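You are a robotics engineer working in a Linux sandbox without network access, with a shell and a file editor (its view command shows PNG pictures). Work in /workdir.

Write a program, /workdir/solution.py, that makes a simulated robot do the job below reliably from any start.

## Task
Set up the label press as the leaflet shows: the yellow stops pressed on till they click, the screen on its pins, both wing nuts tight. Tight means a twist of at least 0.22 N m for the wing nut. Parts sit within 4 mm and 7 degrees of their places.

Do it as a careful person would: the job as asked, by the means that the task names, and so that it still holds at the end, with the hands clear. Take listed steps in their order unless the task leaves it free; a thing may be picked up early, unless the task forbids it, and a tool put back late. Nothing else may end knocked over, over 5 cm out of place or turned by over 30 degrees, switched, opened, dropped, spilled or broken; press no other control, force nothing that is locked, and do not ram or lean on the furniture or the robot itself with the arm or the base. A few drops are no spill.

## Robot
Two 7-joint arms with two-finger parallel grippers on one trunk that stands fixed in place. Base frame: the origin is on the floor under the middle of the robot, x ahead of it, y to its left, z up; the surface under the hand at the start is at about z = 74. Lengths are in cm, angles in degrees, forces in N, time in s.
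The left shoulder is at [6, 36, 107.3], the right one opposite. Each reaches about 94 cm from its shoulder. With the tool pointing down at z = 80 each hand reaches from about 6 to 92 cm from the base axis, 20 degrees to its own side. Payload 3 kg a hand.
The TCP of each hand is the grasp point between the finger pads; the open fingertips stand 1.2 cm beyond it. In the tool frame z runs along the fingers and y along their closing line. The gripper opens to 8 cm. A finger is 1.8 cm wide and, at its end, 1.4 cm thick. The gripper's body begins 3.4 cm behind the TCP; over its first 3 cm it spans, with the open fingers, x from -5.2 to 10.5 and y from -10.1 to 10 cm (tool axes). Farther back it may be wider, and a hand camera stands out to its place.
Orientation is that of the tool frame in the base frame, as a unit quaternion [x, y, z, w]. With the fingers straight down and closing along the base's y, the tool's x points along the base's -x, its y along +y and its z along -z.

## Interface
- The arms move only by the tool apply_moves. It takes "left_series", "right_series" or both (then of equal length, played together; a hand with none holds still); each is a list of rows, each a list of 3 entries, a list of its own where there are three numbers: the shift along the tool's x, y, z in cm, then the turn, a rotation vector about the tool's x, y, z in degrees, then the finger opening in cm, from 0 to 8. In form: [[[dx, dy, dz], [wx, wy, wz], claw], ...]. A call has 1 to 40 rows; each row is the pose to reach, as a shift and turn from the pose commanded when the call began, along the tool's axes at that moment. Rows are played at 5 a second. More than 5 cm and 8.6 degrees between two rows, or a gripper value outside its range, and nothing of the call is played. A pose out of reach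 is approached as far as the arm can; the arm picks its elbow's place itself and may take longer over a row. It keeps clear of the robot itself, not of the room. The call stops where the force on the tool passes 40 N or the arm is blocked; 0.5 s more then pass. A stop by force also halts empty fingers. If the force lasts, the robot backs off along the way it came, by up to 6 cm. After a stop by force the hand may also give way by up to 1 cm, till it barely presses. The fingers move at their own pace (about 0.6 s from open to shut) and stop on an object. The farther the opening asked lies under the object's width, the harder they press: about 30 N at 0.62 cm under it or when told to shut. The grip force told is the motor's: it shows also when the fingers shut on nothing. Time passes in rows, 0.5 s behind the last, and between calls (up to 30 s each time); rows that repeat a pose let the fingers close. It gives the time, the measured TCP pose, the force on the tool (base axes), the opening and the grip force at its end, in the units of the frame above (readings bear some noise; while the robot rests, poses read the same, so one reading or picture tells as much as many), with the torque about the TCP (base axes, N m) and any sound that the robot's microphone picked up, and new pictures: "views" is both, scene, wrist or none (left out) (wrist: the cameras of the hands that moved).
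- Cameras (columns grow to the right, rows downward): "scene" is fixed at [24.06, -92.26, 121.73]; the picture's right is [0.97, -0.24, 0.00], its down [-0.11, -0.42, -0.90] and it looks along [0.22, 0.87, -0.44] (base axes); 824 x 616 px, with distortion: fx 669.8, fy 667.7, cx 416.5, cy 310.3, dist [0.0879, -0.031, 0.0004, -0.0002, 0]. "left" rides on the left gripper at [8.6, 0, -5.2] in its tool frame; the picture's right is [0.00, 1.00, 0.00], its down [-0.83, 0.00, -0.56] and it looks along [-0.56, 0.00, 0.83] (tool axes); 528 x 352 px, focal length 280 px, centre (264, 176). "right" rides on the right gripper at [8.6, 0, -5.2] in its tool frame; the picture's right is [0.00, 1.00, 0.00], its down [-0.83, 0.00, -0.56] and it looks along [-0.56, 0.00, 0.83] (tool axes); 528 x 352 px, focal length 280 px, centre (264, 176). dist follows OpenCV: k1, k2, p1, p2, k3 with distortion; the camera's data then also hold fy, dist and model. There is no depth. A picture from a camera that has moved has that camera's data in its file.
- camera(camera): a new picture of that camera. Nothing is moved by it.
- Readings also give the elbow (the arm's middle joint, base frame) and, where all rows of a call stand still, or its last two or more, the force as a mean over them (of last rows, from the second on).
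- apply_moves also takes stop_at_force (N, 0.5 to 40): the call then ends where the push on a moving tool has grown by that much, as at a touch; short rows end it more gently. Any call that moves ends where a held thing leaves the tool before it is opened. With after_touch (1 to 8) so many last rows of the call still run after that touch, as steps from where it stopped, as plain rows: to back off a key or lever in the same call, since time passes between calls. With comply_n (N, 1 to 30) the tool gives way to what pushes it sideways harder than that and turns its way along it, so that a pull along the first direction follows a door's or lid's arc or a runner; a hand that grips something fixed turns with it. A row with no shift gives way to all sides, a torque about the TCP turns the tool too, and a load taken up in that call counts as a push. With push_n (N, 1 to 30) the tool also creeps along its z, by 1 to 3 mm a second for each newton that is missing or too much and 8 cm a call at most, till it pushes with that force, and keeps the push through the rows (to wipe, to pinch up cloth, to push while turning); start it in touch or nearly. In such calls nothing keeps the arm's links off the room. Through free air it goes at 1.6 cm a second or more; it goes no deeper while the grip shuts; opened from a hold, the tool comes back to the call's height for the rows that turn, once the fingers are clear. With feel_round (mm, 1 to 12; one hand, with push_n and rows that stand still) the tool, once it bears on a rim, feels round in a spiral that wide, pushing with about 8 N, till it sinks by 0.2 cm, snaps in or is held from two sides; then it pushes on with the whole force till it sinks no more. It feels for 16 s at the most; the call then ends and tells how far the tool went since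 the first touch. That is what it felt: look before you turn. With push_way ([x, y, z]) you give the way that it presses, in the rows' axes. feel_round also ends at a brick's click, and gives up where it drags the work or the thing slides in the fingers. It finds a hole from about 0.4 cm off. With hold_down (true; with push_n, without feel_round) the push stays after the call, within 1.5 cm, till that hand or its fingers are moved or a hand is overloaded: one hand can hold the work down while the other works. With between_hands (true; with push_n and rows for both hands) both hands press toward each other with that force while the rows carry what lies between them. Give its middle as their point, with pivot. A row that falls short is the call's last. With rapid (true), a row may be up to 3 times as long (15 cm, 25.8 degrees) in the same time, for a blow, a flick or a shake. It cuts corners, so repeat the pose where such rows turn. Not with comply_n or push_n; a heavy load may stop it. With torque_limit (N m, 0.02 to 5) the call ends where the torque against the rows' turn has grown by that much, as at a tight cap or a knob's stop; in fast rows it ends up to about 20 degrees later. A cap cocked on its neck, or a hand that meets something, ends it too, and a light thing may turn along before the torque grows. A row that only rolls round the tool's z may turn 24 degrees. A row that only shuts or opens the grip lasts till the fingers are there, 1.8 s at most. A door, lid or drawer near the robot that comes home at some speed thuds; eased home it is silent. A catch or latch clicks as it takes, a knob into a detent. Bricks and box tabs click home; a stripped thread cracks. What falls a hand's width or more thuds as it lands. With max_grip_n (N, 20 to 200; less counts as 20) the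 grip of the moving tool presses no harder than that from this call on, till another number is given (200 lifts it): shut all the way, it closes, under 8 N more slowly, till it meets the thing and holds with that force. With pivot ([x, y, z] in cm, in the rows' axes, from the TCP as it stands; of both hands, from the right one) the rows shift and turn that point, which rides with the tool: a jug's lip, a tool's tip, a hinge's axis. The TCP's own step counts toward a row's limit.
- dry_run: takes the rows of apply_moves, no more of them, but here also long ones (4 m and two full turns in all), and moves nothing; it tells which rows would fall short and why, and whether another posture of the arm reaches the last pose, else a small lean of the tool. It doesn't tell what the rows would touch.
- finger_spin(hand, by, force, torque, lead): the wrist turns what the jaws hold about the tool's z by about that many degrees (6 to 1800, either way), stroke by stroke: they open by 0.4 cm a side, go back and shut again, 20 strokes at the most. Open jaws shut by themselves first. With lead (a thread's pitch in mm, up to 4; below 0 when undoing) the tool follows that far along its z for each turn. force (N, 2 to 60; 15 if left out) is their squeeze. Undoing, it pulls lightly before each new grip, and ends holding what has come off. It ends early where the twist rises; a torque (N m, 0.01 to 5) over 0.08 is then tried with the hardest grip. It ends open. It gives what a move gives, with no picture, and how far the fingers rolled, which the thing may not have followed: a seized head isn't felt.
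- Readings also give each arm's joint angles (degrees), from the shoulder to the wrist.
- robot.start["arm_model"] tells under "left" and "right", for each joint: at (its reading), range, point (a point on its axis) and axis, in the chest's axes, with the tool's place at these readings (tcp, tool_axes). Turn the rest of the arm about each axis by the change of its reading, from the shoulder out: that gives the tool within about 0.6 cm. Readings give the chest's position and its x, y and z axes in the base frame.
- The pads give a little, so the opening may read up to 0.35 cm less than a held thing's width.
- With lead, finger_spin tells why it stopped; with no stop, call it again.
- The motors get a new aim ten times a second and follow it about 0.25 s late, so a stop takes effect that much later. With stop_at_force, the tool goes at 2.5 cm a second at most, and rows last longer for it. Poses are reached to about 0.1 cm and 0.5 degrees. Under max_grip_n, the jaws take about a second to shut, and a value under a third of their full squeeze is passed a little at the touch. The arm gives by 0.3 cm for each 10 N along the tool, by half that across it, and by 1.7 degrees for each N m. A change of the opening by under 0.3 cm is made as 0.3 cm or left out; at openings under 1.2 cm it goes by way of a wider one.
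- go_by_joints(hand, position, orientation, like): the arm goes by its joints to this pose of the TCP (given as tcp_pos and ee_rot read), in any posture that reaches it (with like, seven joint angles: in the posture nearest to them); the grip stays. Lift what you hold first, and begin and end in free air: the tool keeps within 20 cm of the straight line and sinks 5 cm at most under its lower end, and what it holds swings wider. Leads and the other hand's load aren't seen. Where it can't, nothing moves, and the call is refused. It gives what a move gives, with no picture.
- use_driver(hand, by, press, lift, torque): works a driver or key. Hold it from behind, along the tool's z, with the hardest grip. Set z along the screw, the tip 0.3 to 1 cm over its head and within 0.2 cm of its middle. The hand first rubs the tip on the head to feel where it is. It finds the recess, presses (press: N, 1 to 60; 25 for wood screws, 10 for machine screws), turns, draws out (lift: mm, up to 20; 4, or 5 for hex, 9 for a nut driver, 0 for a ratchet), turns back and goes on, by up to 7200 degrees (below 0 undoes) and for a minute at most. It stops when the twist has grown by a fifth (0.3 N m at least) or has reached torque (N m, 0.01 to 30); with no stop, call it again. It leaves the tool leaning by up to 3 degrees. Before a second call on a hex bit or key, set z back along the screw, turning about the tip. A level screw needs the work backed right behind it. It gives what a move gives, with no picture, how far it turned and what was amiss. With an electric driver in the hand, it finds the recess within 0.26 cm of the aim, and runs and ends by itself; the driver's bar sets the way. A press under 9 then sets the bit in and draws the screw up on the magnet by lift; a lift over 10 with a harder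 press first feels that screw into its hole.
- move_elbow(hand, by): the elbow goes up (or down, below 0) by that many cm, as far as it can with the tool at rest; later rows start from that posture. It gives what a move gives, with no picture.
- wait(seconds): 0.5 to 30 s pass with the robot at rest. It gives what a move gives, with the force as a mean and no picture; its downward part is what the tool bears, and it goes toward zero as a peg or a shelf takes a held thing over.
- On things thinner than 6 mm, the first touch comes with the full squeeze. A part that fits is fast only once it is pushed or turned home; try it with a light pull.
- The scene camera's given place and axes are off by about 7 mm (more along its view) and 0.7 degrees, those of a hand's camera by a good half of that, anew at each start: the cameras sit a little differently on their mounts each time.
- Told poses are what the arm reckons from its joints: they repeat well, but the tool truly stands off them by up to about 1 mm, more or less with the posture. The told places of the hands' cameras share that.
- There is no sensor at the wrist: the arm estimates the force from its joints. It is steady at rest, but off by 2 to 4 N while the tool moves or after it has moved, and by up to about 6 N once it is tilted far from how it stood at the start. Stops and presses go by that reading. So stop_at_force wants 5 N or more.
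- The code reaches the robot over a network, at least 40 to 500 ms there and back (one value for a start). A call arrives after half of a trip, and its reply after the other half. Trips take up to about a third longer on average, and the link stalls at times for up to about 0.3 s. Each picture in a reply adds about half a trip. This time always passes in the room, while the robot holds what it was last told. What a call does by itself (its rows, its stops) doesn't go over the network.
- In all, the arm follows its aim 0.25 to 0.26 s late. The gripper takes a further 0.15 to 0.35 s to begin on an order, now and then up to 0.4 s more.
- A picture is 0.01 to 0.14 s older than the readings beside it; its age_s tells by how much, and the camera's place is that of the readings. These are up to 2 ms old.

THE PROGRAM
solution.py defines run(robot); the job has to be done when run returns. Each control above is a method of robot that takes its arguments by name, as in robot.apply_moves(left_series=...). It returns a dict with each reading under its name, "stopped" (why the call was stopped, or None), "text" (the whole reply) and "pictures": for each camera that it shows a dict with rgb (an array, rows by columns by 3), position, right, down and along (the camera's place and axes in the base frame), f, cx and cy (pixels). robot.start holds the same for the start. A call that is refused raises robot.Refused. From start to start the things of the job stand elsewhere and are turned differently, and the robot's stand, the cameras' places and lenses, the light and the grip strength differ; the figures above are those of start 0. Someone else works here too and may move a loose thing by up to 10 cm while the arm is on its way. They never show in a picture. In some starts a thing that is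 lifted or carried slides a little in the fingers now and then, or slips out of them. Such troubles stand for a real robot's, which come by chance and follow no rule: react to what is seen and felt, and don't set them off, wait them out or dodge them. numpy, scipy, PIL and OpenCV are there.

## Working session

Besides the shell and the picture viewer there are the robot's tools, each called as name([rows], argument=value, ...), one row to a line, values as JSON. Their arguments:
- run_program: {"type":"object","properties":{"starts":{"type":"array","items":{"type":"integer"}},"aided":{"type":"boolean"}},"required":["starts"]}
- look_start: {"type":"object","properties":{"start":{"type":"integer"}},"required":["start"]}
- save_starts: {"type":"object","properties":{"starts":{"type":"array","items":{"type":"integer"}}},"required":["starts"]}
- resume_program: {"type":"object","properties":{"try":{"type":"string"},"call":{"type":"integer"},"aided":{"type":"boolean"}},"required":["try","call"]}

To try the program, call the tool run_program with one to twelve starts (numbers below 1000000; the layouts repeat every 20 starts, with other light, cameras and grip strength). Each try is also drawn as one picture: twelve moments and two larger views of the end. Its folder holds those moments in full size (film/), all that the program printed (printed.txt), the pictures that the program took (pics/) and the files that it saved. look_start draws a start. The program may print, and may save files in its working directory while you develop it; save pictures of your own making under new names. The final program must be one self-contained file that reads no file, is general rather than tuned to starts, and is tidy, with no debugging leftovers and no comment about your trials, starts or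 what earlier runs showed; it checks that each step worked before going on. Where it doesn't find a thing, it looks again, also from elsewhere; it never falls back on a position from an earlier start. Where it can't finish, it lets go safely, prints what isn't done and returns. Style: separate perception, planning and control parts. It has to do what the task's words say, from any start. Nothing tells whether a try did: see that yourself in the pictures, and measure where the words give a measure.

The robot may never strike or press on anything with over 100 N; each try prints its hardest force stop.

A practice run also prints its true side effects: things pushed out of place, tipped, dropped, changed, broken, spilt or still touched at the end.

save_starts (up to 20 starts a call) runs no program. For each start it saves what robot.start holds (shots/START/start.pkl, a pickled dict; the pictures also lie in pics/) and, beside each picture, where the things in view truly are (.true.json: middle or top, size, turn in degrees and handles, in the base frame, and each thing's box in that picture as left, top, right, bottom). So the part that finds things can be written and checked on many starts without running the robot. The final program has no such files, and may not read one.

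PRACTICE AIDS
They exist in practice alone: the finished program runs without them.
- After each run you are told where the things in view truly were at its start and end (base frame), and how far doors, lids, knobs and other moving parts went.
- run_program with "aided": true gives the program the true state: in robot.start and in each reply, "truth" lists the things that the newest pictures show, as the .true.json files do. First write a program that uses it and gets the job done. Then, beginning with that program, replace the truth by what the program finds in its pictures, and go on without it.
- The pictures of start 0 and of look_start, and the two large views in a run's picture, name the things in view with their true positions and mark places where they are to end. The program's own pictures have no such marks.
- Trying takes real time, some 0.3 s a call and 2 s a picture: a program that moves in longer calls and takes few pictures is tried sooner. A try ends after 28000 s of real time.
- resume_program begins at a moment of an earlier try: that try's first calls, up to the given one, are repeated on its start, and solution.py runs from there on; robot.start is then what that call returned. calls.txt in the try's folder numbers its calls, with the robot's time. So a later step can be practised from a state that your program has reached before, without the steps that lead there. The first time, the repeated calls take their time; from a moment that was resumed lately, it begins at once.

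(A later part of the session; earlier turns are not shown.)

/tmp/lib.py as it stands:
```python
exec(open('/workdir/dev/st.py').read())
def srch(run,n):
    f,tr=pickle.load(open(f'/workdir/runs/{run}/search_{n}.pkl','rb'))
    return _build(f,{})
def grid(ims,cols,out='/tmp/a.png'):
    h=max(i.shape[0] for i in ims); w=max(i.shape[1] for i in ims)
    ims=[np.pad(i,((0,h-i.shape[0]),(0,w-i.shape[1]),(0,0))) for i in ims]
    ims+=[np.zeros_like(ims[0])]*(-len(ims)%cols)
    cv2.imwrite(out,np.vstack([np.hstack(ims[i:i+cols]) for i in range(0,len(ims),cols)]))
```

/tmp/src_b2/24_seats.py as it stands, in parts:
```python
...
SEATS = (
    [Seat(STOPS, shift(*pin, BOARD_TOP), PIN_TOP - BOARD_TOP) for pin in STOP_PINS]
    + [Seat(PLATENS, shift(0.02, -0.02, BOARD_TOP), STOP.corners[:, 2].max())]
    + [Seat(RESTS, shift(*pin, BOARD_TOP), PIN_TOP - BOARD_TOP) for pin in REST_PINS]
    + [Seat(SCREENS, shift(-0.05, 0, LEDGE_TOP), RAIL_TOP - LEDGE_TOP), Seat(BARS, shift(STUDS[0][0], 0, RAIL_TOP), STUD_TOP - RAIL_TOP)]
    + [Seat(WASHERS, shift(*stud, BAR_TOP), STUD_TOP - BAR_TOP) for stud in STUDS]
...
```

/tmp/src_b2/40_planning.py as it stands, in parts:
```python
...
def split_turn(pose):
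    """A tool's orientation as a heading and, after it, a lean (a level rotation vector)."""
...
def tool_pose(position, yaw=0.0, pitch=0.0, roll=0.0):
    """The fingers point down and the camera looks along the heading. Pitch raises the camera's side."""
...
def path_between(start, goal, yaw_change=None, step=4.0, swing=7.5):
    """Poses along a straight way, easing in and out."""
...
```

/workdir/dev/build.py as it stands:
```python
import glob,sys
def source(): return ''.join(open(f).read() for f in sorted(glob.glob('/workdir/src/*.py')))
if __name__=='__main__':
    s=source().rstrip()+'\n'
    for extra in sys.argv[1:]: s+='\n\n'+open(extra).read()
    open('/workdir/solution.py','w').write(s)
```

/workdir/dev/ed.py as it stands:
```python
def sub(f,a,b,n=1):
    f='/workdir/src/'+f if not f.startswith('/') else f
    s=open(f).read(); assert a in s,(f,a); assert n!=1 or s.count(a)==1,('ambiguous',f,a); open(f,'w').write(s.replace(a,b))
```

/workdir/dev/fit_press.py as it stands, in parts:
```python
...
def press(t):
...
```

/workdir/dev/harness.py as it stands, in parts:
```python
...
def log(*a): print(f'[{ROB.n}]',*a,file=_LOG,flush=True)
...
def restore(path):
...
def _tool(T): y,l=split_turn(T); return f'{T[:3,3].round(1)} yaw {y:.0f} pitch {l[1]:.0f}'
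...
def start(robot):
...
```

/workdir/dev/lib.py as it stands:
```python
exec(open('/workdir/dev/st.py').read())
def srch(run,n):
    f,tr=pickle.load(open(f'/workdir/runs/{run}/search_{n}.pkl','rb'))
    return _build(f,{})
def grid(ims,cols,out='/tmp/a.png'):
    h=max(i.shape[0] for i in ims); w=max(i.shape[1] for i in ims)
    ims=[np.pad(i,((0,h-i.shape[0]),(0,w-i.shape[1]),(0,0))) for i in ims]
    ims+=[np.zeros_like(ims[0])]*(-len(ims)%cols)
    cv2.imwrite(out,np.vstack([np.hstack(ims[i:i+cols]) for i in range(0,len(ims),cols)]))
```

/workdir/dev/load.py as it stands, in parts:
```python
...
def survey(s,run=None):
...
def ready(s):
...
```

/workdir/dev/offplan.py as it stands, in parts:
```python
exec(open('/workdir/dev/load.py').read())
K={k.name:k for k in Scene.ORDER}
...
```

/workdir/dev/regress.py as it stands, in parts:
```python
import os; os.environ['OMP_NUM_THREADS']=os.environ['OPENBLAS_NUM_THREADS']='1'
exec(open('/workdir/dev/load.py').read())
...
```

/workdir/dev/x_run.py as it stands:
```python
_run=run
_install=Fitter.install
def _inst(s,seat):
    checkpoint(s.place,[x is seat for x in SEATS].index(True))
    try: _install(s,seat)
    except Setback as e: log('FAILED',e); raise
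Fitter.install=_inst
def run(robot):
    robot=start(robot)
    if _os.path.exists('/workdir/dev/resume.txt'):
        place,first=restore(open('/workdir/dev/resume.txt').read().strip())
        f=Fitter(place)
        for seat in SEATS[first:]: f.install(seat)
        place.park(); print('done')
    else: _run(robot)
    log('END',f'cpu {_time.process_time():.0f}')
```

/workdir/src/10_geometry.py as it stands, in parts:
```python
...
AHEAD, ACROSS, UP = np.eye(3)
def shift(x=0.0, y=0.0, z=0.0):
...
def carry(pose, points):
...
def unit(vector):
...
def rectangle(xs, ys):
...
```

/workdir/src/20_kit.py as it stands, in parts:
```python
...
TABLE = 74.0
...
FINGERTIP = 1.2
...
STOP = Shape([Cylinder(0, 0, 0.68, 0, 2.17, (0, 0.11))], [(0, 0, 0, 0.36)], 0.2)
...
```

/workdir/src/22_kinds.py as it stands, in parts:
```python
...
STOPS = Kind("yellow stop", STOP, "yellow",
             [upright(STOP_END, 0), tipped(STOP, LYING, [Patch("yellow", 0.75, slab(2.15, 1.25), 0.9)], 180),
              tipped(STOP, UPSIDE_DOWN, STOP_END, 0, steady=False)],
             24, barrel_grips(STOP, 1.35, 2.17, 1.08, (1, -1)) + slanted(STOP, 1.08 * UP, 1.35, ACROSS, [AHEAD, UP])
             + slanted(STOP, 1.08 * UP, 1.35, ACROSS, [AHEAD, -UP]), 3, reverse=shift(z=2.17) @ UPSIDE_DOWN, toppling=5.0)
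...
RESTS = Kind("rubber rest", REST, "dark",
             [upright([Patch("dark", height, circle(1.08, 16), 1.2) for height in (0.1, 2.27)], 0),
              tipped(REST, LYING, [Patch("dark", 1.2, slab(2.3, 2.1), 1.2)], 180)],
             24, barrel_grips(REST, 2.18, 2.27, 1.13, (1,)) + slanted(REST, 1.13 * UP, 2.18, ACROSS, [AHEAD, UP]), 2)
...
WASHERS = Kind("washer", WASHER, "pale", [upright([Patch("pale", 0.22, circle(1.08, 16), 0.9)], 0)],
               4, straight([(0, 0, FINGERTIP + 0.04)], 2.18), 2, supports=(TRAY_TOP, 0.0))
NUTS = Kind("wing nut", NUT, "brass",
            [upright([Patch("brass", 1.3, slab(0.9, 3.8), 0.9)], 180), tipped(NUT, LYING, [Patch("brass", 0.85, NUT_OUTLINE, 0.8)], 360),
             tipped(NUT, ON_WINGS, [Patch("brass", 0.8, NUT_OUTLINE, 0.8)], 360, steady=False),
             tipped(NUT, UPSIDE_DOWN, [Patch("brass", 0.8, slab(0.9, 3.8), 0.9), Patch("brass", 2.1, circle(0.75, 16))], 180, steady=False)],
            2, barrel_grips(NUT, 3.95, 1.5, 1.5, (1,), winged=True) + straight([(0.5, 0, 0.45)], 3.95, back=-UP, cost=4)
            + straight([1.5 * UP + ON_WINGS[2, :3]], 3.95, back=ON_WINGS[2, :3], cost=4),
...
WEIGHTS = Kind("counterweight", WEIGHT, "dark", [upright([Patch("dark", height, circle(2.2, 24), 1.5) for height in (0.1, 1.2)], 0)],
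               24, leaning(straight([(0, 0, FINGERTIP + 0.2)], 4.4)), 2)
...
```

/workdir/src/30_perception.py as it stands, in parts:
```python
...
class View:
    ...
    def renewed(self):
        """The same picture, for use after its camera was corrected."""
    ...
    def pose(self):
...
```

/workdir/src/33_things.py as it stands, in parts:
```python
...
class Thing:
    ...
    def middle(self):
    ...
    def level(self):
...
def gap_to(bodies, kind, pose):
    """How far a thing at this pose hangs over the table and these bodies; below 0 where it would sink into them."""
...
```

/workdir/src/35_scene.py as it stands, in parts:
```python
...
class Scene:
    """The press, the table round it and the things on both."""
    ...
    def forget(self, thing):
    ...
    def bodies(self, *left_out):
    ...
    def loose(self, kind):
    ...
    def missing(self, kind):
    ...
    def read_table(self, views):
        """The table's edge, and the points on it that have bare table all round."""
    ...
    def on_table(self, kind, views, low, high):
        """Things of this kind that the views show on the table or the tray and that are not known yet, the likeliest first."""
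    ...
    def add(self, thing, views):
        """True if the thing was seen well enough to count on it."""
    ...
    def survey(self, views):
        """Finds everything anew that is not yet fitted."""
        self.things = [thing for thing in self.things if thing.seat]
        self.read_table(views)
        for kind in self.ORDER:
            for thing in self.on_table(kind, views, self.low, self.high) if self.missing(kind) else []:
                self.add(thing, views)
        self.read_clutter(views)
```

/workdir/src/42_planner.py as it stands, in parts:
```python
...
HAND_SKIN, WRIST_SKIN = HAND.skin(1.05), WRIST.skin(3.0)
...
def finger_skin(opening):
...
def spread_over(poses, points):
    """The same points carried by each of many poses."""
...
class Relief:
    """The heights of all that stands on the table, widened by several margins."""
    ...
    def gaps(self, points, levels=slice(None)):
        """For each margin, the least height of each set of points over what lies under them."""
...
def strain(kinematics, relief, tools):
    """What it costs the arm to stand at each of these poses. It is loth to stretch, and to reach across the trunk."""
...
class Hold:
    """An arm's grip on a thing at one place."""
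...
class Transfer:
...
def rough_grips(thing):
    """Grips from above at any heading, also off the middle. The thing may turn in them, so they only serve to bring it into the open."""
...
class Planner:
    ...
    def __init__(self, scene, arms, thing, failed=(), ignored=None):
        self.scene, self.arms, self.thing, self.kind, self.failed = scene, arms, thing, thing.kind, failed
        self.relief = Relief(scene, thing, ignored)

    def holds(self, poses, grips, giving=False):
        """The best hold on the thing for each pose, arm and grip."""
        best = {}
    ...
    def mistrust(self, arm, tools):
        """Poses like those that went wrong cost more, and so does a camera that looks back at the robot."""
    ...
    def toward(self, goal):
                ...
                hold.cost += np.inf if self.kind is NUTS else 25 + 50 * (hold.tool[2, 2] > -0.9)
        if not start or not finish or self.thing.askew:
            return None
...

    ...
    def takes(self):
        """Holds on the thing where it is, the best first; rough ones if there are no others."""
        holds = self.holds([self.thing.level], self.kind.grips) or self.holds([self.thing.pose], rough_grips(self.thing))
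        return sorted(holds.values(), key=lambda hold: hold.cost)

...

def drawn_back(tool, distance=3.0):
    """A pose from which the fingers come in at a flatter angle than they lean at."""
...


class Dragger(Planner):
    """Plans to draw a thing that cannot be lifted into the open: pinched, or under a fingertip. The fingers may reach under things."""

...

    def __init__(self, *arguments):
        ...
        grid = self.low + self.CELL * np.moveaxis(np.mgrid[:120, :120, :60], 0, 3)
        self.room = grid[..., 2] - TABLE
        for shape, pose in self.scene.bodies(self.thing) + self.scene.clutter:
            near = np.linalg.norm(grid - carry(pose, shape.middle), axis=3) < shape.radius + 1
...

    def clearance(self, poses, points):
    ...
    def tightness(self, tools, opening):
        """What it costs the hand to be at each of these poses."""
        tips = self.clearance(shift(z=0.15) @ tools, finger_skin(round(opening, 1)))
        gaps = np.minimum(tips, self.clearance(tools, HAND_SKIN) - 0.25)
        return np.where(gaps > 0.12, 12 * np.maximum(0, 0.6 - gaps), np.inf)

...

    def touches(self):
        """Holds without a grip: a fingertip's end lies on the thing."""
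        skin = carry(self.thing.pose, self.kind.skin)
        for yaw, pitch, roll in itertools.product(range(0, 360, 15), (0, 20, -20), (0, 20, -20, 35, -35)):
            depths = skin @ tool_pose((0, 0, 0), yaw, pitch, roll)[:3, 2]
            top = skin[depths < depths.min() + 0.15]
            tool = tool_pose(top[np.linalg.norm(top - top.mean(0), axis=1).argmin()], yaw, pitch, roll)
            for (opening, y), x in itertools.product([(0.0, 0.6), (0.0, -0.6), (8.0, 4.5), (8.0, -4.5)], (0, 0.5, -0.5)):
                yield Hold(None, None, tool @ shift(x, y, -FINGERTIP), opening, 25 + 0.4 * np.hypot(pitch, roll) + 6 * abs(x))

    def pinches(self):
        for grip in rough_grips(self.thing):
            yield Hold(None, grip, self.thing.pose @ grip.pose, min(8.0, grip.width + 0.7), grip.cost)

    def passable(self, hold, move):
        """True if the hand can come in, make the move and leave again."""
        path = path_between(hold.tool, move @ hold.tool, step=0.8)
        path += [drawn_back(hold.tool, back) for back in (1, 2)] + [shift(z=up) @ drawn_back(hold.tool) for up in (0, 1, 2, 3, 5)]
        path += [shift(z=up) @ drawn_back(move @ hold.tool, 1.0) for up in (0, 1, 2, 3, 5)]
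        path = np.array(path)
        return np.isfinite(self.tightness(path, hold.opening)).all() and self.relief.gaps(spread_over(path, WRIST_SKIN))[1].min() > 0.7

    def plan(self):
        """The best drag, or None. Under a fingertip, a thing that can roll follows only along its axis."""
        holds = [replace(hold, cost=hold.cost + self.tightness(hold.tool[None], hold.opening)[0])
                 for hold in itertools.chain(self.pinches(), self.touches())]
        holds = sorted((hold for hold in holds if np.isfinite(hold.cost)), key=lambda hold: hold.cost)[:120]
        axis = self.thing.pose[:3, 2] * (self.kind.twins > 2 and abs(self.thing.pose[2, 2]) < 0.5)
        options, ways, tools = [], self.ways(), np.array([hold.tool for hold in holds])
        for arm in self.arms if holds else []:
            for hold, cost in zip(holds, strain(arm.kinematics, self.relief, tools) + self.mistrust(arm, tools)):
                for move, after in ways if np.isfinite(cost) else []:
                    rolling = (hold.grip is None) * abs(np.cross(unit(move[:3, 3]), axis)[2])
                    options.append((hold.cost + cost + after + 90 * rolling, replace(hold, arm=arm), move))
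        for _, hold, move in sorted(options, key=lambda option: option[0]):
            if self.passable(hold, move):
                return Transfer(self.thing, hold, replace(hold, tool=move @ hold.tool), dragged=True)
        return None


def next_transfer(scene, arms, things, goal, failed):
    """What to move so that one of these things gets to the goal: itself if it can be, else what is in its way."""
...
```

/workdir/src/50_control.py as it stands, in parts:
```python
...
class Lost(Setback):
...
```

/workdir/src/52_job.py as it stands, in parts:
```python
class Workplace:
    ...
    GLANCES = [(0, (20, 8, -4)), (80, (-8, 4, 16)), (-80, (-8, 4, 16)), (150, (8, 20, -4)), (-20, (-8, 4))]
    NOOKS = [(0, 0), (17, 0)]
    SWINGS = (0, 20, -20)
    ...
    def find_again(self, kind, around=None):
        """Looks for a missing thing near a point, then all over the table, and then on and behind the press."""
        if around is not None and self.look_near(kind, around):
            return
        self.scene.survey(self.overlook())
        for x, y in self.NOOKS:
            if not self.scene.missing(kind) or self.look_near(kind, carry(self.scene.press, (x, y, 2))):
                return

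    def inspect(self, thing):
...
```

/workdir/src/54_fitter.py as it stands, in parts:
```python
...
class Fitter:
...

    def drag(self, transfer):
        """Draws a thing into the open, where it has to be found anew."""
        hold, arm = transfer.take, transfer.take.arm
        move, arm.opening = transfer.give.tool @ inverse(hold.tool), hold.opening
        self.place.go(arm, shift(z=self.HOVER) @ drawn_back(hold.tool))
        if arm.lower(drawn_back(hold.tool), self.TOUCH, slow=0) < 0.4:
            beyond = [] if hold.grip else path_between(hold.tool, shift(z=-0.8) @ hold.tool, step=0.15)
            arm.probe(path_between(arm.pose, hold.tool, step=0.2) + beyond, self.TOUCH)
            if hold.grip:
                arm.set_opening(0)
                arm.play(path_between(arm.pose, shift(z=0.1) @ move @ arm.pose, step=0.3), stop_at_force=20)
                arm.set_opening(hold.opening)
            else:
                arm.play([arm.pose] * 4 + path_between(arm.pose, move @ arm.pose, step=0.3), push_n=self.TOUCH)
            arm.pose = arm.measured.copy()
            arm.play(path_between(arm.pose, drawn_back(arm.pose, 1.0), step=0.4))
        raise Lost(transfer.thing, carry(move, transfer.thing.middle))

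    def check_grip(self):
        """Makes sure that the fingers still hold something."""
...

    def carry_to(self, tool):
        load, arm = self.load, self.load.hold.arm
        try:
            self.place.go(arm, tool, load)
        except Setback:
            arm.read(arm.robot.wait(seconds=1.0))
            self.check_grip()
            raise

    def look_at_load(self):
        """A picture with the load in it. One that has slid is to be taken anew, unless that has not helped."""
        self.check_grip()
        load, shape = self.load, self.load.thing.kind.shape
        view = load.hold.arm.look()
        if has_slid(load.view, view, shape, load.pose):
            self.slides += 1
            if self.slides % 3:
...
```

```bash
cd /workdir && cp -r src /tmp/src_b3 && grep -n "drawn_back" src/*.py | cut -c1-80; python3 - <<'E'
exec(open('/workdir/dev/ed.py').read())
s=open('/workdir/src/42_planner.py').read()
a=s.index('def drawn_back'); b=s.index('class Dragger')
s=s[:a]+s[b:]
a=s.index('    def touches(self):'); b=s.index('def next_transfer')
s=s[:a]+'''    def touches(self):
        """Holds without a grip: the lowest part of a fingertip lies just over the thing's top."""
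        skin = carry(self.thing.pose, self.kind.skin)
        top = skin[skin[:, 2] > skin[:, 2].max() - 0.05]
        spokes = top - top.mean(0)
        longest = spokes[np.linalg.norm(spokes, axis=1).argmax()]
        points = {share: top[np.linalg.norm(spokes - share * longest, axis=1).argmin()] + 0.15 * UP for share in (0, 0.7, -0.7)}
        tips = [(0.0, (-1.4, 1.4)), (8.0, (4, 5.4)), (8.0, (-4, -5.4))]
        for yaw, pitch, roll, (opening, sides) in itertools.product(range(0, 360, 15), (0, 20, -20), range(-48, 49, 16), tips):
            tool = tool_pose((0, 0, 0), yaw, pitch, roll)
            corners = carry(tool, np.c_[rectangle((-0.9, 0.9), sides), np.full(4, FINGERTIP)])
            lowest = corners[corners[:, 2] < corners[:, 2].min() + 0.05].mean(0)
            for share, point in points.items():
                yield Hold(None, None, shift(*point - lowest) @ tool, opening, 25 + 0.6 * abs(pitch) + 0.3 * abs(roll) + 4 * abs(share))

    def pinches(self):
        for grip in rough_grips(self.thing):
            yield Hold(None, grip, self.thing.pose @ grip.pose, min(8.0, grip.width + 0.7), grip.cost)

    def awkwardness(self, hold, way):
        """Open fingers pass a thing only sideways. Under a fingertip, a thing that can roll follows best across its axis."""
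        if hold.grip:
            return 0.0 if abs(hold.tool[:3, 1] @ way) < 0.2 else np.inf
        return 25 * abs(self.thing.pose[:3, 2] @ way) * (self.kind.twins > 2)

    def passable(self, hold, outside):
        """True if the hand can come down outside, and go in from there on the level."""
        path = np.array(path_between(hold.tool, outside, step=0.4) + [shift(z=up) @ outside for up in (0.5, 1, 2, 3, 5)] + [hold.tool])
        return np.isfinite(self.tightness(path, hold.opening)).all() and self.relief.gaps(spread_over(path, WRIST_SKIN))[1].min() > 0.7

    def plan(self):
        """The best drag, or None. A fingertip starts a little beyond the thing's top."""
        holds = [replace(hold, cost=hold.cost + self.tightness(hold.tool[None], hold.opening)[0])
                 for hold in itertools.chain(self.pinches(), self.touches())]
        holds = sorted((hold for hold in holds if np.isfinite(hold.cost)), key=lambda hold: hold.cost)[:120]
        options, ways, tools = [], self.ways(), np.array([hold.tool for hold in holds])
        for arm in self.arms if holds else []:
            for hold, cost in zip(holds, strain(arm.kinematics, self.relief, tools) + self.mistrust(arm, tools)):
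                options += [(hold.cost + cost + after + self.awkwardness(hold, unit(move[:3, 3])), arm, hold, move) for move, after in ways]
        for _, arm, hold, move in sorted((option for option in options if np.isfinite(option[0])), key=lambda option: option[0]):
            take = replace(hold, arm=arm, tool=shift(*-0.5 * unit(move[:3, 3]) * (hold.grip is None)) @ hold.tool)
            if self.passable(take, move @ hold.tool):
                return Transfer(self.thing, take, replace(take, tool=move @ hold.tool), dragged=True)
        return None


'''+s[b:]
open('/workdir/src/42_planner.py','w').write(s)
s=open('/workdir/src/54_fitter.py').read()
a=s.index('    def drag(self'); b=s.index('    def check_grip')
s=s[:a]+'''    def drag(self, transfer):
        """Draws or rolls a thing toward the open, where it has to be found anew."""
        hold, arm, outside = transfer.take, transfer.take.arm, transfer.give.tool
        arm.opening = hold.opening
        self.place.go(arm, shift(z=self.HOVER) @ outside)
        if arm.lower(outside, self.TOUCH, slow=0) < 0.4:
            arm.play(path_between(arm.pose, hold.tool, step=0.3), stop_at_force=12)
            if hold.grip:
                arm.set_opening(0)
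                arm.play(path_between(arm.pose, shift(z=0.1) @ outside, step=0.3), stop_at_force=20)
            else:
                pressed = shift(z=-0.4) @ arm.pose
                arm.play([pressed] * 4 + path_between(pressed, shift(z=-0.4) @ outside, step=3.0))
            arm.release(hold.opening)
        raise Lost(transfer.thing, transfer.thing.middle + 0.5 * (outside - hold.tool)[:3, 3])

'''+s[b:]
open('/workdir/src/54_fitter.py','w').write(s)
E
python3 dev/build.py dev/harness.py dev/x_run.py
cat > /tmp/v3.py <<'E'
exec(open('/workdir/dev/lib.py').read())
place,_=restore('/workdir/runs/033_start40/state_190.pkl'); sc=place.scene
th=[t for t in sc.loose(STOPS) if t.middle[0]>50][0]; P0=th.pose
for d in (-1.7,0,.8,1.6,2.8,4,5.5):
    th.pose=shift(.28*d,-.96*d)@P0; t0=time.time()
    r=next_transfer(sc,place.arms,[th],sc.press@SEATS[2].pose,[])
    print(d,r and ('DRAG'*r.dragged,'TOUCH' if r.take.grip is None else 'ROUGH'*r.take.grip.rough,r.take.arm.side,r.take.opening,_tool(r.take.tool),split_turn(r.take.tool)[1].round(),round(r.take.cost),(r.give.tool-r.take.tool)[:3,3].round(1)),f'{time.time()-t0:.0f}s')
E
python3 /tmp/v3.py
```

```text
src/42_planner.py:267:def drawn_back(tool, distance=3.0):
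src/42_planner.py:327:        path += [drawn_back(hold.tool, back) for back in (
src/42_planner.py:328:        path += [shift(z=up) @ drawn_back(move @ hold.tool
src/54_fitter.py:145:        self.place.go(arm, shift(z=self.HOVER) @ drawn_back
src/54_fitter.py:146:        if arm.lower(drawn_back(hold.tool), self.TOUCH, slo
src/54_fitter.py:156:            arm.play(path_between(arm.pose, drawn_back(arm.
-1.7 None 5s
0 None 5s
0.8 None 6s
1.6 ('DRAG', 'TOUCH', 'left', 8.0, '[57.5 -2.2 79.4] yaw 15 pitch 0', array([32.,  0.,  0.]), 39, array([5., 0., 0.])) 5s
2.8 ('DRAG', 'TOUCH', 'left', 8.0, '[ 55.4 -10.3  76.7] yaw -45 pitch 0', array([-0.,  0.,  0.]), 30, array([ 4.6, -1.9,  0. ])) 5s
4 ('', 'ROUGH', 'right', np.float64(2.3265035633671847), '[60.9 -8.5 75.5] yaw -15 pitch 14', array([-0., 14.,  0.]), 38, array([ -9.7, -16.7,   0. ])) 2s
5.5 ('', 'ROUGH', 'right', np.float64(4.105193685562318), '[60.2 -9.9 75.5] yaw -30 pitch 14', array([-0., 14., -0.]), 9, array([-10.1, -15.2,   0. ])) 2s
```

```bash
cd /workdir && cat > /tmp/v4.py <<'E'
exec(open('/workdir/dev/lib.py').read())
place,_=restore('/workdir/runs/033_start40/state_190.pkl'); sc=place.scene
th=[t for t in sc.loose(STOPS) if t.middle[0]>50][0]; P0=th.pose
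D=Dragger(sc,place.arms,th)
H=[h for h in D.touches() if np.isfinite(D.tightness(h.tool[None],h.opening)[0])]
W=D.ways(); print([(m[:2,3].round(1).tolist(),round(c)) for m,c in W])
for h in H:
    y,l=split_turn(h.tool)
    m=shift(1.7,-4.16); T=shift(*-0.5*unit(m[:3,3]))@h.tool; out=m@h.tool
    path=np.array([T]+path_between(T,out,step=.4)+[shift(z=u)@out for u in (.5,1,2,3,5)])
    print(round(y),l.round(),h.cost,h.tool[:3,3].round(1),[round(strain(a.kinematics,D.relief,h.tool[None])[0],0) for a in place.arms]); 
    if abs(y)<40: print('  f',D.clearance(shift(z=.15)@path,finger_skin(8.)).round(2)[:8],'h',D.clearance(path,HAND_SKIN).round(2)[::2],D.relief.gaps(spread_over(path,WRIST_SKIN))[1].min())
E
python3 /tmp/v4.py
```

```text
[([1.2, 0.0], 52), ([2.5, 0.0], 45), ([4.5, 0.0], 14), ([6.5, 0.0], 35), ([1.1, 0.5], 54), ([2.3, 1.0], 47), ([4.2, 1.7], 10), ([6.0, 2.5], 34), ([0.8, 0.8], 57), ([1.8, 1.8], 52), ([3.2, 3.2], 10), ([4.6, 4.6], 33), ([1.0, 2.3], 55), ([1.7, 4.2], 43), ([2.5, 6.0], 34), ([0.0, 4.5], 48), ([0.0, 6.5], 39), ([-0.5, -1.1], 53), ([-0.0, -1.2], 51), ([-0.0, -2.5], 43), ([-0.0, -4.5], 38), ([-0.0, -6.5], 36), ([0.5, -1.1], 49), ([1.0, -2.3], 40), ([1.7, -4.2], 33), ([2.5, -6.0], 31), ([0.8, -0.8], 49), ([1.8, -1.8], 41), ([3.2, -3.2], 32), ([4.6, -4.6], 10), ([1.1, -0.5], 50), ([2.3, -1.0], 41), ([4.2, -1.7], 12), ([6.0, -2.5], 33)]
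```

```bash
cd /workdir && python3 - <<'E'
exec(open('/workdir/dev/ed.py').read())
sub('42_planner.py',"self.room = grid[..., 2] - TABLE\n","self.room = grid[..., 2] - TABLE + 0.15\n")
sub('42_planner.py',"""        tips = self.clearance(shift(z=0.15) @ tools, finger_skin(round(opening, 1)))
        gaps = np.minimum(tips, self.clearance(tools, HAND_SKIN) - 0.25)
""","""        gaps = np.minimum(self.clearance(tools, finger_skin(round(opening, 1))), self.clearance(tools, HAND_SKIN) - 0.25)
""")
E
python3 dev/build.py dev/harness.py dev/x_run.py; sed -i 's/D.clearance(shift(z=.15)@path/D.clearance(path/; s/^W=D.ways.*//' /tmp/v4.py; python3 /tmp/v4.py;  python3 /tmp/v3.py
```

```text
0 [48.  0.  0.] 42.199999999999996 [59.2 -1.7 80.3] [np.float64(0.0), np.float64(1.0)]
  f [0.16 0.16 0.24 0.24 0.28 0.5  0.6  0.8 ] h [0.29 0.44 0.72 0.99 1.   1.   1.   1.   1.   1.   1.  ] 5.432739099216377
15 [48.  0.  0.] 39.4 [57.7 -1.9 80.3] [np.float64(0.0), np.float64(0.0)]
  f [-0.01  0.08  0.13  0.21  0.22  0.38  0.54  0.75] h [0.78 0.89 1.   1.   1.   1.   1.   1.   1.   1.   1.  ] 5.458620058162552
15 [48.  0.  0.] 42.199999999999996 [58.4 -1.8 80.3] [np.float64(0.0), np.float64(0.0)]
  f [-0.02 -0.    0.16  0.24  0.24  0.3   0.52  0.71] h [0.75 0.89 1.   1.   1.   1.   1.   1.   1.   1.   1.  ] 5.432739099216377
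15 [48.  0.  0.] 42.199999999999996 [57.  -1.9 80.3] [np.float64(0.0), np.float64(0.0)]
  f [-0.    0.12  0.18  0.24  0.25  0.42  0.56  0.77] h [0.42 0.57 0.72 0.97 1.   1.   1.   1.   1.   1.   1.  ] 5.432739099216377
180 [-48.   0.   0.] 42.199999999999996 [59.2 -1.7 80.3] [np.float64(0.0), np.float64(inf)]
-165 [-48.   0.  -0.] 39.4 [57.7 -1.9 80.3] [np.float64(0.0), np.float64(inf)]
-165 [-48.   0.  -0.] 42.199999999999996 [58.4 -1.8 80.3] [np.float64(0.0), np.float64(inf)]
-165 [-48.   0.  -0.] 42.199999999999996 [57.  -1.9 80.3] [np.float64(0.0), np.float64(inf)]
-1.7 None 5s
0 ('DRAG', 'TOUCH', 'right', 8.0, '[57.2 -1.7 80.3] yaw 15 pitch 0', array([48.,  0.,  0.]), 44, array([ 4.6, -1.9,  0. ])) 5s
0.8 ('DRAG', 'TOUCH', 'left', 8.0, '[58.9 -1.1 79.4] yaw -0 pitch 0', array([32.,  0., -0.]), 42, array([ 4.6, -1.9,  0. ])) 5s
1.6 ('DRAG', 'TOUCH', 'left', 8.0, '[57.5 -2.2 79.4] yaw 15 pitch 0', array([32.,  0.,  0.]), 38, array([5., 0., 0.])) 5s
2.8 ('DRAG', 'TOUCH', 'left', 8.0, '[57.7 -3.2 79.4] yaw 15 pitch 0', array([32.,  0.,  0.]), 35, array([ 4.6, -1.9,  0. ])) 5s
4 ('', 'ROUGH', 'right', np.float64(2.3265035633671847), '[60.9 -8.5 75.5] yaw -15 pitch 14', array([-0., 14.,  0.]), 38, array([ -9.7, -16.7,   0. ])) 2s
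5.5 ('', 'ROUGH', 'right', np.float64(4.105193685562318), '[60.2 -9.9 75.5] yaw -30 pitch 14', array([-0., 14., -0.]), 9, array([-10.1, -15.2,   0. ])) 2s
```

```bash
cd /workdir && python3 - <<'E'
exec(open('/workdir/dev/ed.py').read())
sub('42_planner.py',"itertools.product(range(0, 360, 15), (0, 20, -20), range(-48, 49, 16), tips)","itertools.product(range(0, 360, 8), (0, 20, -20), range(-48, 49, 16), tips)")
sub('42_planner.py',"key=lambda hold: hold.cost)[:120]","key=lambda hold: hold.cost)[:200]")
E
cat > dev/x_seat.py <<'E'
def run(robot):
    robot=start(robot)
    place,first=restore(open('/workdir/dev/resume.txt').read().strip())
    f=Fitter(place); ROB.cap=ROB.n+130
    try: f.install(SEATS[first]); print('done')
    except Setback as e: log('FAILED',e)
    except KeyboardInterrupt: print('cap')
E
echo /workdir/runs/033_start40/state_190.pkl > dev/resume.txt
python3 dev/build.py dev/harness.py dev/x_seat.py; python3 /tmp/v3.py
```

```text
-1.7 None 6s
0 ('DRAG', 'TOUCH', 'right', 8.0, '[58.4 -1.4 80.3] yaw 8 pitch 0', array([48.,  0.,  0.]), 47, array([ 4.9, -4.9,  0. ])) 6s
0.8 ('DRAG', 'TOUCH', 'left', 8.0, '[58.9 -1.1 79.4] yaw -0 pitch 0', array([32.,  0., -0.]), 42, array([ 4.6, -1.9,  0. ])) 6s
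1.6 ('DRAG', 'TOUCH', 'left', 8.0, '[57.9 -2.1 79.4] yaw 8 pitch 0', array([32.,  0.,  0.]), 38, array([5., 0., 0.])) 6s
2.8 ('DRAG', 'TOUCH', 'left', 8.0, '[58.1 -3.1 79.4] yaw 8 pitch 0', array([32.,  0.,  0.]), 35, array([ 4.6, -1.9,  0. ])) 6s
4 ('', 'ROUGH', 'right', np.float64(2.3265035633671847), '[60.9 -8.5 75.5] yaw -15 pitch 14', array([-0., 14.,  0.]), 38, array([ -9.7, -16.7,   0. ])) 2s
5.5 ('', 'ROUGH', 'right', np.float64(4.105193685562318), '[60.2 -9.9 75.5] yaw -30 pitch 14', array([-0., 14., -0.]), 9, array([-10.1, -15.2,   0. ])) 2s
```

resume_program(try="033_start40", call=190)

```text
start 40: the program ran to its end; ended at 789 s after 100 calls; force stops 14, the hardest at 59 N; side effects: none; picture: runs/037_start40/film.png
truly, at the start (base frame, cm): white platen middle [53.4, 44.8, 75.0], turned 48.0 degrees; rubber screen rest middle [28.2, -19.6, 75.1], turned 96.0 degrees; rubber screen rest middle [30.8, -24.5, 75.1], turned -11.0 degrees; printing screen middle [49.6, 24.0, 75.0], turned -89.0 degrees; clamp bar middle [60.7, -26.2, 75.5], turned -91.0 degrees; thick washer middle [59.0, -37.4, 75.3], turned -91.0 degrees; counterweight middle [35.6, 23.4, 74.6], turned -146.0 degrees; thick washer middle [58.9, -42.8, 75.3], turned -91.0 degrees; counterweight middle [27.4, 22.7, 74.6], turned -141.0 degrees; squeegee middle [43.8, -30.6, 77.0], turned 18.0 degrees; ink pot middle [59.9, 12.1, 76.8], turned -179.0 degrees; yellow lay stop middle [58.6, -4.4, 74.7], turned -72.0 degrees; yellow lay stop middle [29.7, -13.3, 74.7], turned -126.0 degrees; yellow lay stop middle [29.8, -6.6, 74.7], turned 64.0 degrees; wing nut middle [29.1, 4.0, 74.7], turned -63.0 degrees; wing nut middle [31.8, -45.5, 74.7], turned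 -65.0 degrees
truly, at the end (base frame, cm): rubber screen rest middle [28.2, -19.6, 75.1], turned 96.0 degrees; rubber screen rest middle [30.8, -24.5, 75.1], turned -11.0 degrees; printing screen middle [49.6, 24.0, 75.0], turned -89.0 degrees; clamp bar middle [60.7, -26.2, 75.5], turned -91.0 degrees; thick washer middle [59.0, -37.4, 75.3], turned -91.0 degrees; counterweight middle [35.6, 23.4, 74.6], turned -146.0 degrees; thick washer middle [58.9, -42.8, 75.3], turned -91.0 degrees; counterweight middle [27.4, 22.7, 74.6], turned -141.0 degrees; squeegee middle [43.8, -30.6, 77.0], turned 18.0 degrees; ink pot middle [59.9, 12.1, 76.8], turned -179.0 degrees; yellow lay stop middle [36.7, -3.0, 76.6], turned 179.0 degrees; yellow lay stop middle [39.0, 0.7, 76.6], turned 24.0 degrees; yellow lay stop middle [45.0, 0.7, 76.6], turned 85.0 degrees; wing nut middle [29.1, 4.0, 74.7], turned -63.0 degrees; wing nut middle [31.8, -45.5, 74.7], turned -65.0 degrees; hinged press rail middle [53.6, -3.0, 78.5], turned to -0.0 degrees (shut 0.0, open 35.0)
truly, parts that move: hinged press rail turns from 0 (shut) to 35 (open) degrees: -0 at the start, -0 to -0 on the way, -0 at the end
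done
```

```bash
cd /workdir && grep -av "lower\|set_opening\|take in" runs/037_start40/dev.txt | cut -c1-170 | head -50
```

```text
[190] next_transfer yellow stop DRAG TOUCH right [58.4 -1.4 80.3] yaw 8 pitch 0 c47 -> [63.4 -6.3 80.3] yaw 8 pitch 0 c47 
[197] advance SETBACK the yellow stop is not where it was
[201] look_near yellow stop [60.93 -6.96 74.68] True [array([59.26, -5.44, 74.68])]
[201] next_transfer yellow stop DRAG TOUCH left [58.2 -1.4 79.4] yaw 8 pitch 0 c40 -> [62.8 -3.3 79.4] yaw 8 pitch 0 c40 
[209] advance SETBACK the yellow stop is not where it was
[213] look_near yellow stop [61.57 -6.39 74.68] True [array([60.44, -5.84, 74.68])]
[213] next_transfer yellow stop  ROUGH left [61.8 -6.  75.3] yaw -15 pitch 0 c20 -> [66.  24.3 75.3] yaw 75 pitch -0 c16 
[215] recheck yellow stop q 0.65 cert 0.1 [60.54 -5.84 74.68] None
[221]   ! apply_moves stopped in row 4 (left hand): the force on the tool passed its limit at 42 N (the readings are from after the stop); the commanded 
[221] t: 624.0 left_tcp_pos: [61.97, -5.99, 78.1] left_ee_rot: [0.139, 0.99, 0.0, 0.003] left_ft_force: [1.2, -2.2, -3.9] left_ft_torque: [-0.13, -0.08, 0.42] left_finger
[221] left FELL SHORT at [61.9 -6.1 78.1] yaw -16 pitch -0 goal [66.  24.3 81.3] yaw 75 pitch -0 30 joints [ 26.  50.  12.  89. -14.  43.  29.] [37. 49. -0. 89. -0. 42. 2
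[222] set_down SETBACK the left arm did not get through
[222] advance SETBACK the left arm did not get through
[223]   ! apply_moves stopped in row 2 (left hand): the force on the tool passed its limit at 44 N (the readings are from after the stop); the commanded 
[223] t: 627.9 left_tcp_pos: [61.96, -6.05, 78.16] left_ee_rot: [0.139, 0.99, 0.001, 0.002] left_ft_force: [2.5, -2.6, -4.3] left_ft_torque: [-0.13, -0.09, 0.16] left_fin
[223] left FELL SHORT at [61.9 -6.1 78.1] yaw -16 pitch -0 goal [65.3 34.8 81.3] yaw -16 pitch -0 20 joints [ 27.  50.  12.  89. -14.  43.  29.] [37. 49. -0. 89. -0. 42. 
[224] set_down SETBACK the left arm did not get through
[224] put_away SETBACK the left arm did not get through
[224] recover SETBACK the left arm did not get through
[225]   ! apply_moves stopped in row 2 (left hand): the force on the tool passed its limit at 47 N (the readings are from after the stop); the commanded 
[225] t: 632.0 left_tcp_pos: [61.83, -6.12, 78.2] left_ee_rot: [0.138, 0.99, -0.001, 0.003] left_ft_force: [1.6, -2.3, -3.8] left_ft_torque: [-0.05, -0.02, 0.13] left_fin
[225] left FELL SHORT at [61.8 -6.2 78.2] yaw -16 pitch -0 goal [65.2 35.5 81.3] yaw 14 pitch -0 20 joints [ 27.  50.  12.  89. -14.  42.  29.] [37. 49.  0. 89. -0. 42. 2
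[226] set_down SETBACK the left arm did not get through
[226] put_away SETBACK the left arm did not get through
[226] recover SETBACK the left arm did not get through
[227]   ! apply_moves stopped in row 2 (left hand): the force on the tool passed its limit at 40 N (the readings are from after the stop); the commanded 
[227] t: 636.2 left_tcp_pos: [61.71, -6.12, 78.2] left_ee_rot: [0.138, 0.99, -0.001, 0.003] left_ft_force: [2.6, -3.6, -5.2] left_ft_torque: [-0.1, -0.06, 0.12] left_fing
[227] left FELL SHORT at [61.6 -6.2 78.2] yaw -16 pitch -0 goal [64.7 36.  81.3] yaw 44 pitch -0 20 joints [ 27.  50.  12.  89. -14.  42.  29.] [37. 49.  0. 90. -0. 41. 2
[228] set_down SETBACK the left arm did not get through
[228] put_away SETBACK the left arm did not get through
[228] recover SETBACK the left arm did not get through
[229]   ! apply_moves stopped in row 2 (left hand): the force on the tool passed its limit at 44 N (the readings are from after the stop); the commanded 
[229] t: 640.4 left_tcp_pos: [61.63, -6.12, 78.21] left_ee_rot: [0.138, 0.99, -0.001, 0.003] left_ft_force: [2.1, -3.7, -5.5] left_ft_torque: [0.03, -0.17, 0.14] left_fin
[229] left FELL SHORT at [61.6 -6.2 78.2] yaw -16 pitch -0 goal [64.4 33.7 81.3] yaw -76 pitch -0 19 joints [ 27.  49.  12.  90. -14.  42.  29.] [37. 49.  0. 90. -0. 41. 
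[230] set_down SETBACK the left arm did not get through
[230] put_away SETBACK the left arm did not get through
[230] recover SETBACK the left arm did not get through
[231]   ! apply_moves stopped in row 3 (left hand): the force on the tool passed its limit at 44 N (the readings are from after the stop); the commanded 
[231] t: 644.7 left_tcp_pos: [61.62, -6.13, 78.22] left_ee_rot: [0.138, 0.99, -0.001, 0.003] left_ft_force: [3.2, -3.7, -4.2] left_ft_torque: [-0.07, -0.06, 0.13] left_fi
[231] left FELL SHORT at [61.6 -6.2 78.2] yaw -16 pitch -0 goal [74.7 28.4 81.3] yaw -166 pitch -0 40 joints [ 27.  49.  12.  90. -14.  42.  29.] [37. 49.  0. 90. -0. 41.
[232] set_down SETBACK the left arm did not get through
[232] put_away SETBACK the left arm did not get through
[232] recover SETBACK the left arm did not get through
[233]   ! apply_moves stopped in row 3 (left hand): the force on the tool passed its limit at 46 N (the readings are from after the stop); the commanded 
[233] t: 649.1 left_tcp_pos: [61.62, -6.12, 78.22] left_ee_rot: [0.138, 0.99, -0.003, 0.003] left_ft_force: [4.1, -4.6, -5.5] left_ft_torque: [-0.12, -0.04, 0.08] left_fi
[233] left FELL SHORT at [61.6 -6.2 78.2] yaw -16 pitch -0 goal [75.1 27.8 81.3] yaw -136 pitch -0 36 joints [ 27.  49.  12.  90. -14.  42.  29.] [37. 49.  0. 90.  0. 41.
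[234] set_down SETBACK the left arm did not get through
[234] put_away SETBACK the left arm did not get through
[234] recover SETBACK the left arm did not get through
[235]   ! apply_moves stopped in row 3 (left hand): the force on the tool passed its limit at 46 N (the readings are from after the stop); the commanded 
```

```bash
cd /workdir && python3 - <<'E'
exec(open('/workdir/dev/ed.py').read())
sub('42_planner.py',"""        self.relief = Relief(scene, thing, ignored)
""","""        self.relief = Relief(scene, thing, ignored)
        first, *later = [gap_to(scene.bodies(thing, ignored), thing.kind, shift(z=up) @ thing.pose) for up in np.arange(0.4, 5, 0.45)]
        self.covered = min(later) < min(0.1, first - 0.15)
""")
sub('42_planner.py',"if not start or not finish or self.thing.askew:","if not start or not finish or self.thing.askew or self.covered:")
sub('42_planner.py','''        """Holds on the thing where it is, the best first; rough ones if there are no others."""
''','''        """Holds to lift the thing from where it is, the best first; rough ones if there are no others."""
        if self.covered:
            return []
''')
sub('54_fitter.py',"""    def carry_to(self, tool):
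        load, arm = self.load, self.load.hold.arm
        try:
            self.place.go(arm, tool, load)
        except Setback:
            arm.read(arm.robot.wait(seconds=1.0))
            self.check_grip()
            raise
""",'''    def carry_to(self, tool):
        """A load that catches on something as it is lifted is put back."""
        load, arm = self.load, self.load.hold.arm
        try:
            self.place.go(arm, tool, load)
        except Setback:
            arm.read(arm.robot.wait(seconds=1.0))
            self.check_grip()
            if np.abs(arm.pose - load.hold.tool)[:2, 3].max() < 1.0:
                self.failed.append(load.hold)
                arm.lower(load.hold.tool, self.TOUCH)
                self.load = None
                arm.release(load.hold.opening)
                raise Lost(load.thing)
            raise
''')
E
python3 dev/build.py dev/harness.py dev/x_seat.py; cat >> /tmp/v3.py <<'E'
for p in ((60.44,-5.84),(61.2,-6.2),(62,-6.5)):
    th.pose=shift(*(np.array(p)-carry(P0,STOP.middle)[:2]))@P0; t0=time.time()
    r=next_transfer(sc,place.arms,[th],sc.press@SEATS[2].pose,[])
    print(p,r and ('DRAG'*r.dragged,'TOUCH' if r.take.grip is None else 'ROUGH'*r.take.grip.rough,r.take.arm.side,r.take.opening,_tool(r.take.tool),split_turn(r.take.tool)[1].round(),round(r.take.cost),(r.give.tool-r.take.tool)[:3,3].round(1)),f'{time.time()-t0:.0f}s')
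E
python3 /tmp/v3.py | tail -6; grep -av "lower\|set_opening\|take in" runs/037_start40/dev.txt | cut -c1-170 | tail -22 | grep -v "t: \|FELL"
```

```text
2.8 ('DRAG', 'TOUCH', 'left', 8.0, '[58.1 -3.1 79.4] yaw 8 pitch 0', array([32.,  0.,  0.]), 35, array([ 4.6, -1.9,  0. ])) 7s
4 ('', 'ROUGH', 'right', np.float64(2.3265035633671847), '[60.9 -8.5 75.5] yaw -15 pitch 14', array([-0., 14.,  0.]), 38, array([ -9.7, -16.7,   0. ])) 2s
5.5 ('', 'ROUGH', 'right', np.float64(4.105193685562318), '[60.2 -9.9 75.5] yaw -30 pitch 14', array([-0., 14., -0.]), 9, array([-10.1, -15.2,   0. ])) 3s
(60.44, -5.84) ('DRAG', 'ROUGH', 'left', np.float64(2.982265951857168), '[61.  -6.  75.5] yaw -15 pitch 14', array([-0., 14.,  0.]), 16, array([ 1.1, -0.5,  0. ])) 6s
(61.2, -6.2) ('', 'ROUGH', 'right', np.float64(3.4765035633671837), '[62.2 -6.3 75.3] yaw -15 pitch 0', array([-0.,  0.,  0.]), 14, array([-11.4, -18.3,   0. ])) 2s
(62, -6.5) ('', 'ROUGH', 'right', np.float64(3.8822659518571663), '[62.  -6.5 75.3] yaw -15 pitch 0', array([-0.,  0.,  0.]), 7, array([-12.1, -18.6,   0. ])) 2s
[245]   ! apply_moves stopped in row 3 (left hand): the force on the tool passed its limit at 59 N (the readings are from after the stop); the commanded 
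[246] set_down SETBACK the left arm did not get through
[246] put_away SETBACK the left arm did not get through
[246] recover SETBACK the left arm did not get through
[247]   ! apply_moves stopped in row 3 (left hand): the force on the tool passed its limit at 40 N (the readings are from after the stop); the commanded 
[248] set_down SETBACK the left arm did not get through
[248] put_away SETBACK the left arm did not get through
[248] recover SETBACK the left arm did not get through
[253] next_transfer yellow stop   left [65.8 22.9 75.3] yaw -83 pitch -0 c0 -> [63.9 34.9 75.3] yaw 90 pitch 0 c0 
[255] recheck SETBACK the yellow stop is not where it was
[255] advance SETBACK the yellow stop is not where it was
[259] look_near yellow stop [65.82 22.93 74.68] True [array([66.81, 22.96, 74.68])]
[259] next_transfer yellow stop   left [66.9 23.7 75.6] yaw -100 pitch -32 c3 -> [64.7 34.5 75.9] yaw -30 pitch 53 c3 
[261] recheck yellow stop q 0.96 cert 1.8 [66.83 23.03 74.68] None
[263] recheck yellow stop q 0.90 cert 6.1 [66.83 23.03 74.68] None
[273] next_transfer yellow stop   left [64.1 34.9 75.9] yaw -45 pitch -0 c0 -> [36.6 -3.1 77.4] yaw 0 pitch 0 c2 FINAL
[275] recheck yellow stop q 0.83 cert 8.4 [64.07 34.85 75.09] None
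[287]   ! apply_moves stopped in row 15 (left hand): the force on the tool changed by as much as was asked; the commanded pose now lies on the row's lin snap
```

```bash
cd /workdir && cat > /tmp/q.py <<'E'
import os; os.environ['OMP_NUM_THREADS']=os.environ['OPENBLAS_NUM_THREADS']='1'
exec(open('/workdir/dev/load.py').read())
cv2.setNumThreads(1)
from multiprocessing import Pool
def one(s):
    views,cams,truth,P=ready(s); sc=Scene(P); V=[v.renewed() for v in views if v.tag=='survey']; sc.survey(V)
    allth=list(sc.things); o={}
    for kind in (STOPS,NUTS,RESTS,WEIGHTS,WASHERS):
        mine=[t for t in allth if t.kind is kind]
        # rivals not yet known
        sc.things=[t for t in allth if t.kind not in {STOPS:(NUTS,),NUTS:(STOPS,),RESTS:(WEIGHTS,),WEIGHTS:(RESTS,),WASHERS:()}[kind]]
        kind.count+=1; f=[t for t in sc.on_table(kind,V,sc.low,sc.high)]; kind.count-=1
        o[kind.name[-6:]]=(round(min(t.quality for t in mine),2),round(f[0].quality,2) if f else 0)
    return s,str(o).replace('np.float64','').replace("'",'')
for r in Pool(2).map(one,range(20),1): print(*r)
E
time python3 /tmp/q.py
```

```text
0 {w stop: ((0.81), (0.4)), ng nut: ((0.81), (0.25)), r rest: ((0.82), (0.24)), weight: ((0.84), (0.14)), washer: ((0.92), (0.28))}
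1 {w stop: ((0.71), (0.45)), ng nut: ((0.59), (0.36)), r rest: ((0.7), (0.21)), weight: ((0.78), (0.07)), washer: ((0.86), (0.37))}
2 {w stop: ((0.77), (0.5)), ng nut: ((0.5), (0.71)), r rest: ((0.77), (0.21)), weight: ((0.83), (0.11)), washer: ((0.91), (0.29))}
3 {w stop: ((0.67), (0.48)), ng nut: ((0.7), (0.21)), r rest: ((0.74), (0.22)), weight: ((0.83), (0.2)), washer: ((0.82), (0.28))}
4 {w stop: ((0.7), (0.42)), ng nut: ((0.64), (0.2)), r rest: ((0.66), (0.13)), weight: ((0.8), (0.12)), washer: ((0.7), (0.31))}
5 {w stop: ((0.79), (0.46)), ng nut: ((0.65), (0.33)), r rest: ((0.72), (0.22)), weight: ((0.86), (0.16)), washer: ((0.93), (0.29))}
6 {w stop: ((0.75), (0.45)), ng nut: ((0.71), (0.34)), r rest: ((0.76), (0.23)), weight: ((0.9), (0.03)), washer: ((0.95), (0.29))}
7 {w stop: ((0.65), (0.18)), ng nut: ((0.69), (0.25)), r rest: ((0.7), (0.2)), weight: ((0.79), (0.1)), washer: ((0.92), (0.29))}
8 {w stop: ((0.7), (0.48)), ng nut: ((0.79), (0.32)), r rest: ((0.81), (0.2)), weight: ((0.89), (0.07)), washer: ((0.87), (0.32))}
9 {w stop: ((0.7), (0.46)), ng nut: ((0.76), (0.26)), r rest: ((0.76), (0.18)), weight: ((0.9), (0.08)), washer: ((0.81), (0.34))}
10 {w stop: ((0.77), (0.52)), ng nut: ((0.7), (0.19)), r rest: ((0.8), (0.2)), weight: ((0.87), (0.1)), washer: ((0.92), (0.28))}
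11 {w stop: ((0.78), (0.45)), ng nut: ((0.64), (0.33)), r rest: ((0.73), (0.2)), weight: ((0.79), (0.07)), washer: ((0.88), (0.31))}
12 {w stop: ((0.73), (0.45)), ng nut: ((0.62), (0.22)), r rest: ((0.7), (0.18)), weight: ((0.86), (0.07)), washer: ((0.73), (0.26))}
13 {w stop: ((0.76), (0.5)), ng nut: ((0.77), (0.39)), r rest: ((0.73), (0.21)), weight: ((0.87), (0.16)), washer: ((0.95), (0.3))}
14 {w stop: ((0.84), (0.43)), ng nut: ((0.74), (0.25)), r rest: ((0.69), (0.19)), weight: ((0.91), (0.18)), washer: ((0.96), (0.49))}
15 {w stop: ((0.69), (0.46)), ng nut: ((0.58), (0.25)), r rest: ((0.72), (0.19)), weight: ((0.73), (0.11)), washer: ((0.87), (0.3))}
16 {w stop: ((0.83), (0.45)), ng nut: ((0.8), (0.3)), r rest: ((0.78), (0.24)), weight: ((0.93), (0.13)), washer: ((0.95), (0.28))}
17 {w stop: ((0.87), (0.48)), ng nut: ((0.83), (0.4)), r rest: ((0.81), (0.2)), weight: ((0.95), (0.09)), washer: ((0.96), (0.34))}
18 {w stop: ((0.76), (0.29)), ng nut: ((0.66), (0.32)), r rest: ((0.77), (0.22)), weight: ((0.89), (0.12)), washer: ((0.79), (0.54))}
19 {w stop: ((0.78), (0.44)), ng nut: ((0.72), (0.32)), r rest: ((0.77), (0.19)), weight: ((0.88), (0.19)), washer: ((0.92), (0.45))}
real	3m3.007s
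user	5m52.971s
sys	0m1.077s
```

```bash
cd /workdir && python3 - <<'E'
exec(open('/workdir/dev/ed.py').read())
sub('35_scene.py','''        """Finds everything anew that is not yet fitted."""
        self.things = [thing for thing in self.things if thing.seat]
        self.read_table(views)
        for kind in self.ORDER:
            for thing in self.on_table(kind, views, self.low, self.high) if self.missing(kind) else []:
                self.add(thing, views)
''','''        """Finds everything anew that is not yet fitted. A nut can pass for a stop, so a doubtful stop comes last."""
        self.things = [thing for thing in self.things if thing.seat]
        self.read_table(views)
        for kind, least in [(kind, self.CLEAR * (kind is STOPS)) for kind in self.ORDER] + [(STOPS, 0)]:
            for thing in self.on_table(kind, views, self.low, self.high) if self.missing(kind) else []:
                if thing.quality > least:
                    self.add(thing, views)
''')
sub('52_job.py','''        """Looks for a missing thing near a point, then all over the table, and then on and behind the press."""
        if around is not None and self.look_near(kind, around):
            return
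        self.scene.survey(self.overlook())
        for x, y in self.NOOKS:
            if not self.scene.missing(kind) or self.look_near(kind, carry(self.scene.press, (x, y, 2))):
                return
''','''        """Looks for a missing thing near a point, then all over the table, and then closely at the press and at doubtful finds."""
        if around is not None and self.look_near(kind, around):
            return
        self.scene.survey(self.overlook())
        spots = list(carry(self.scene.press, self.NOOKS))
        for thing in self.scene.loose(kind):
            if thing.quality < Scene.CLEAR:
                self.scene.forget(thing)
                spots.insert(len(spots) * (self.overlooks % 2), thing.middle)
        for spot in spots:
            if not self.scene.missing(kind) or self.look_near(kind, spot):
                return
''')
sub('52_job.py',"NOOKS = [(0, 0), (17, 0)]","NOOKS = [(0, 0, 2), (17, 0, 2)]")
E
python3 dev/build.py dev/harness.py dev/x_run.py; rm dev/resume.txt; (python3 dev/regress.py; python3 dev/offplan.py $(seq 0 19)) 2>&1 | cut -c1-230
```

```text
Still running in the background as job /tmp/bash_jobs.1000/3679222dce23 (pid 9442).
```

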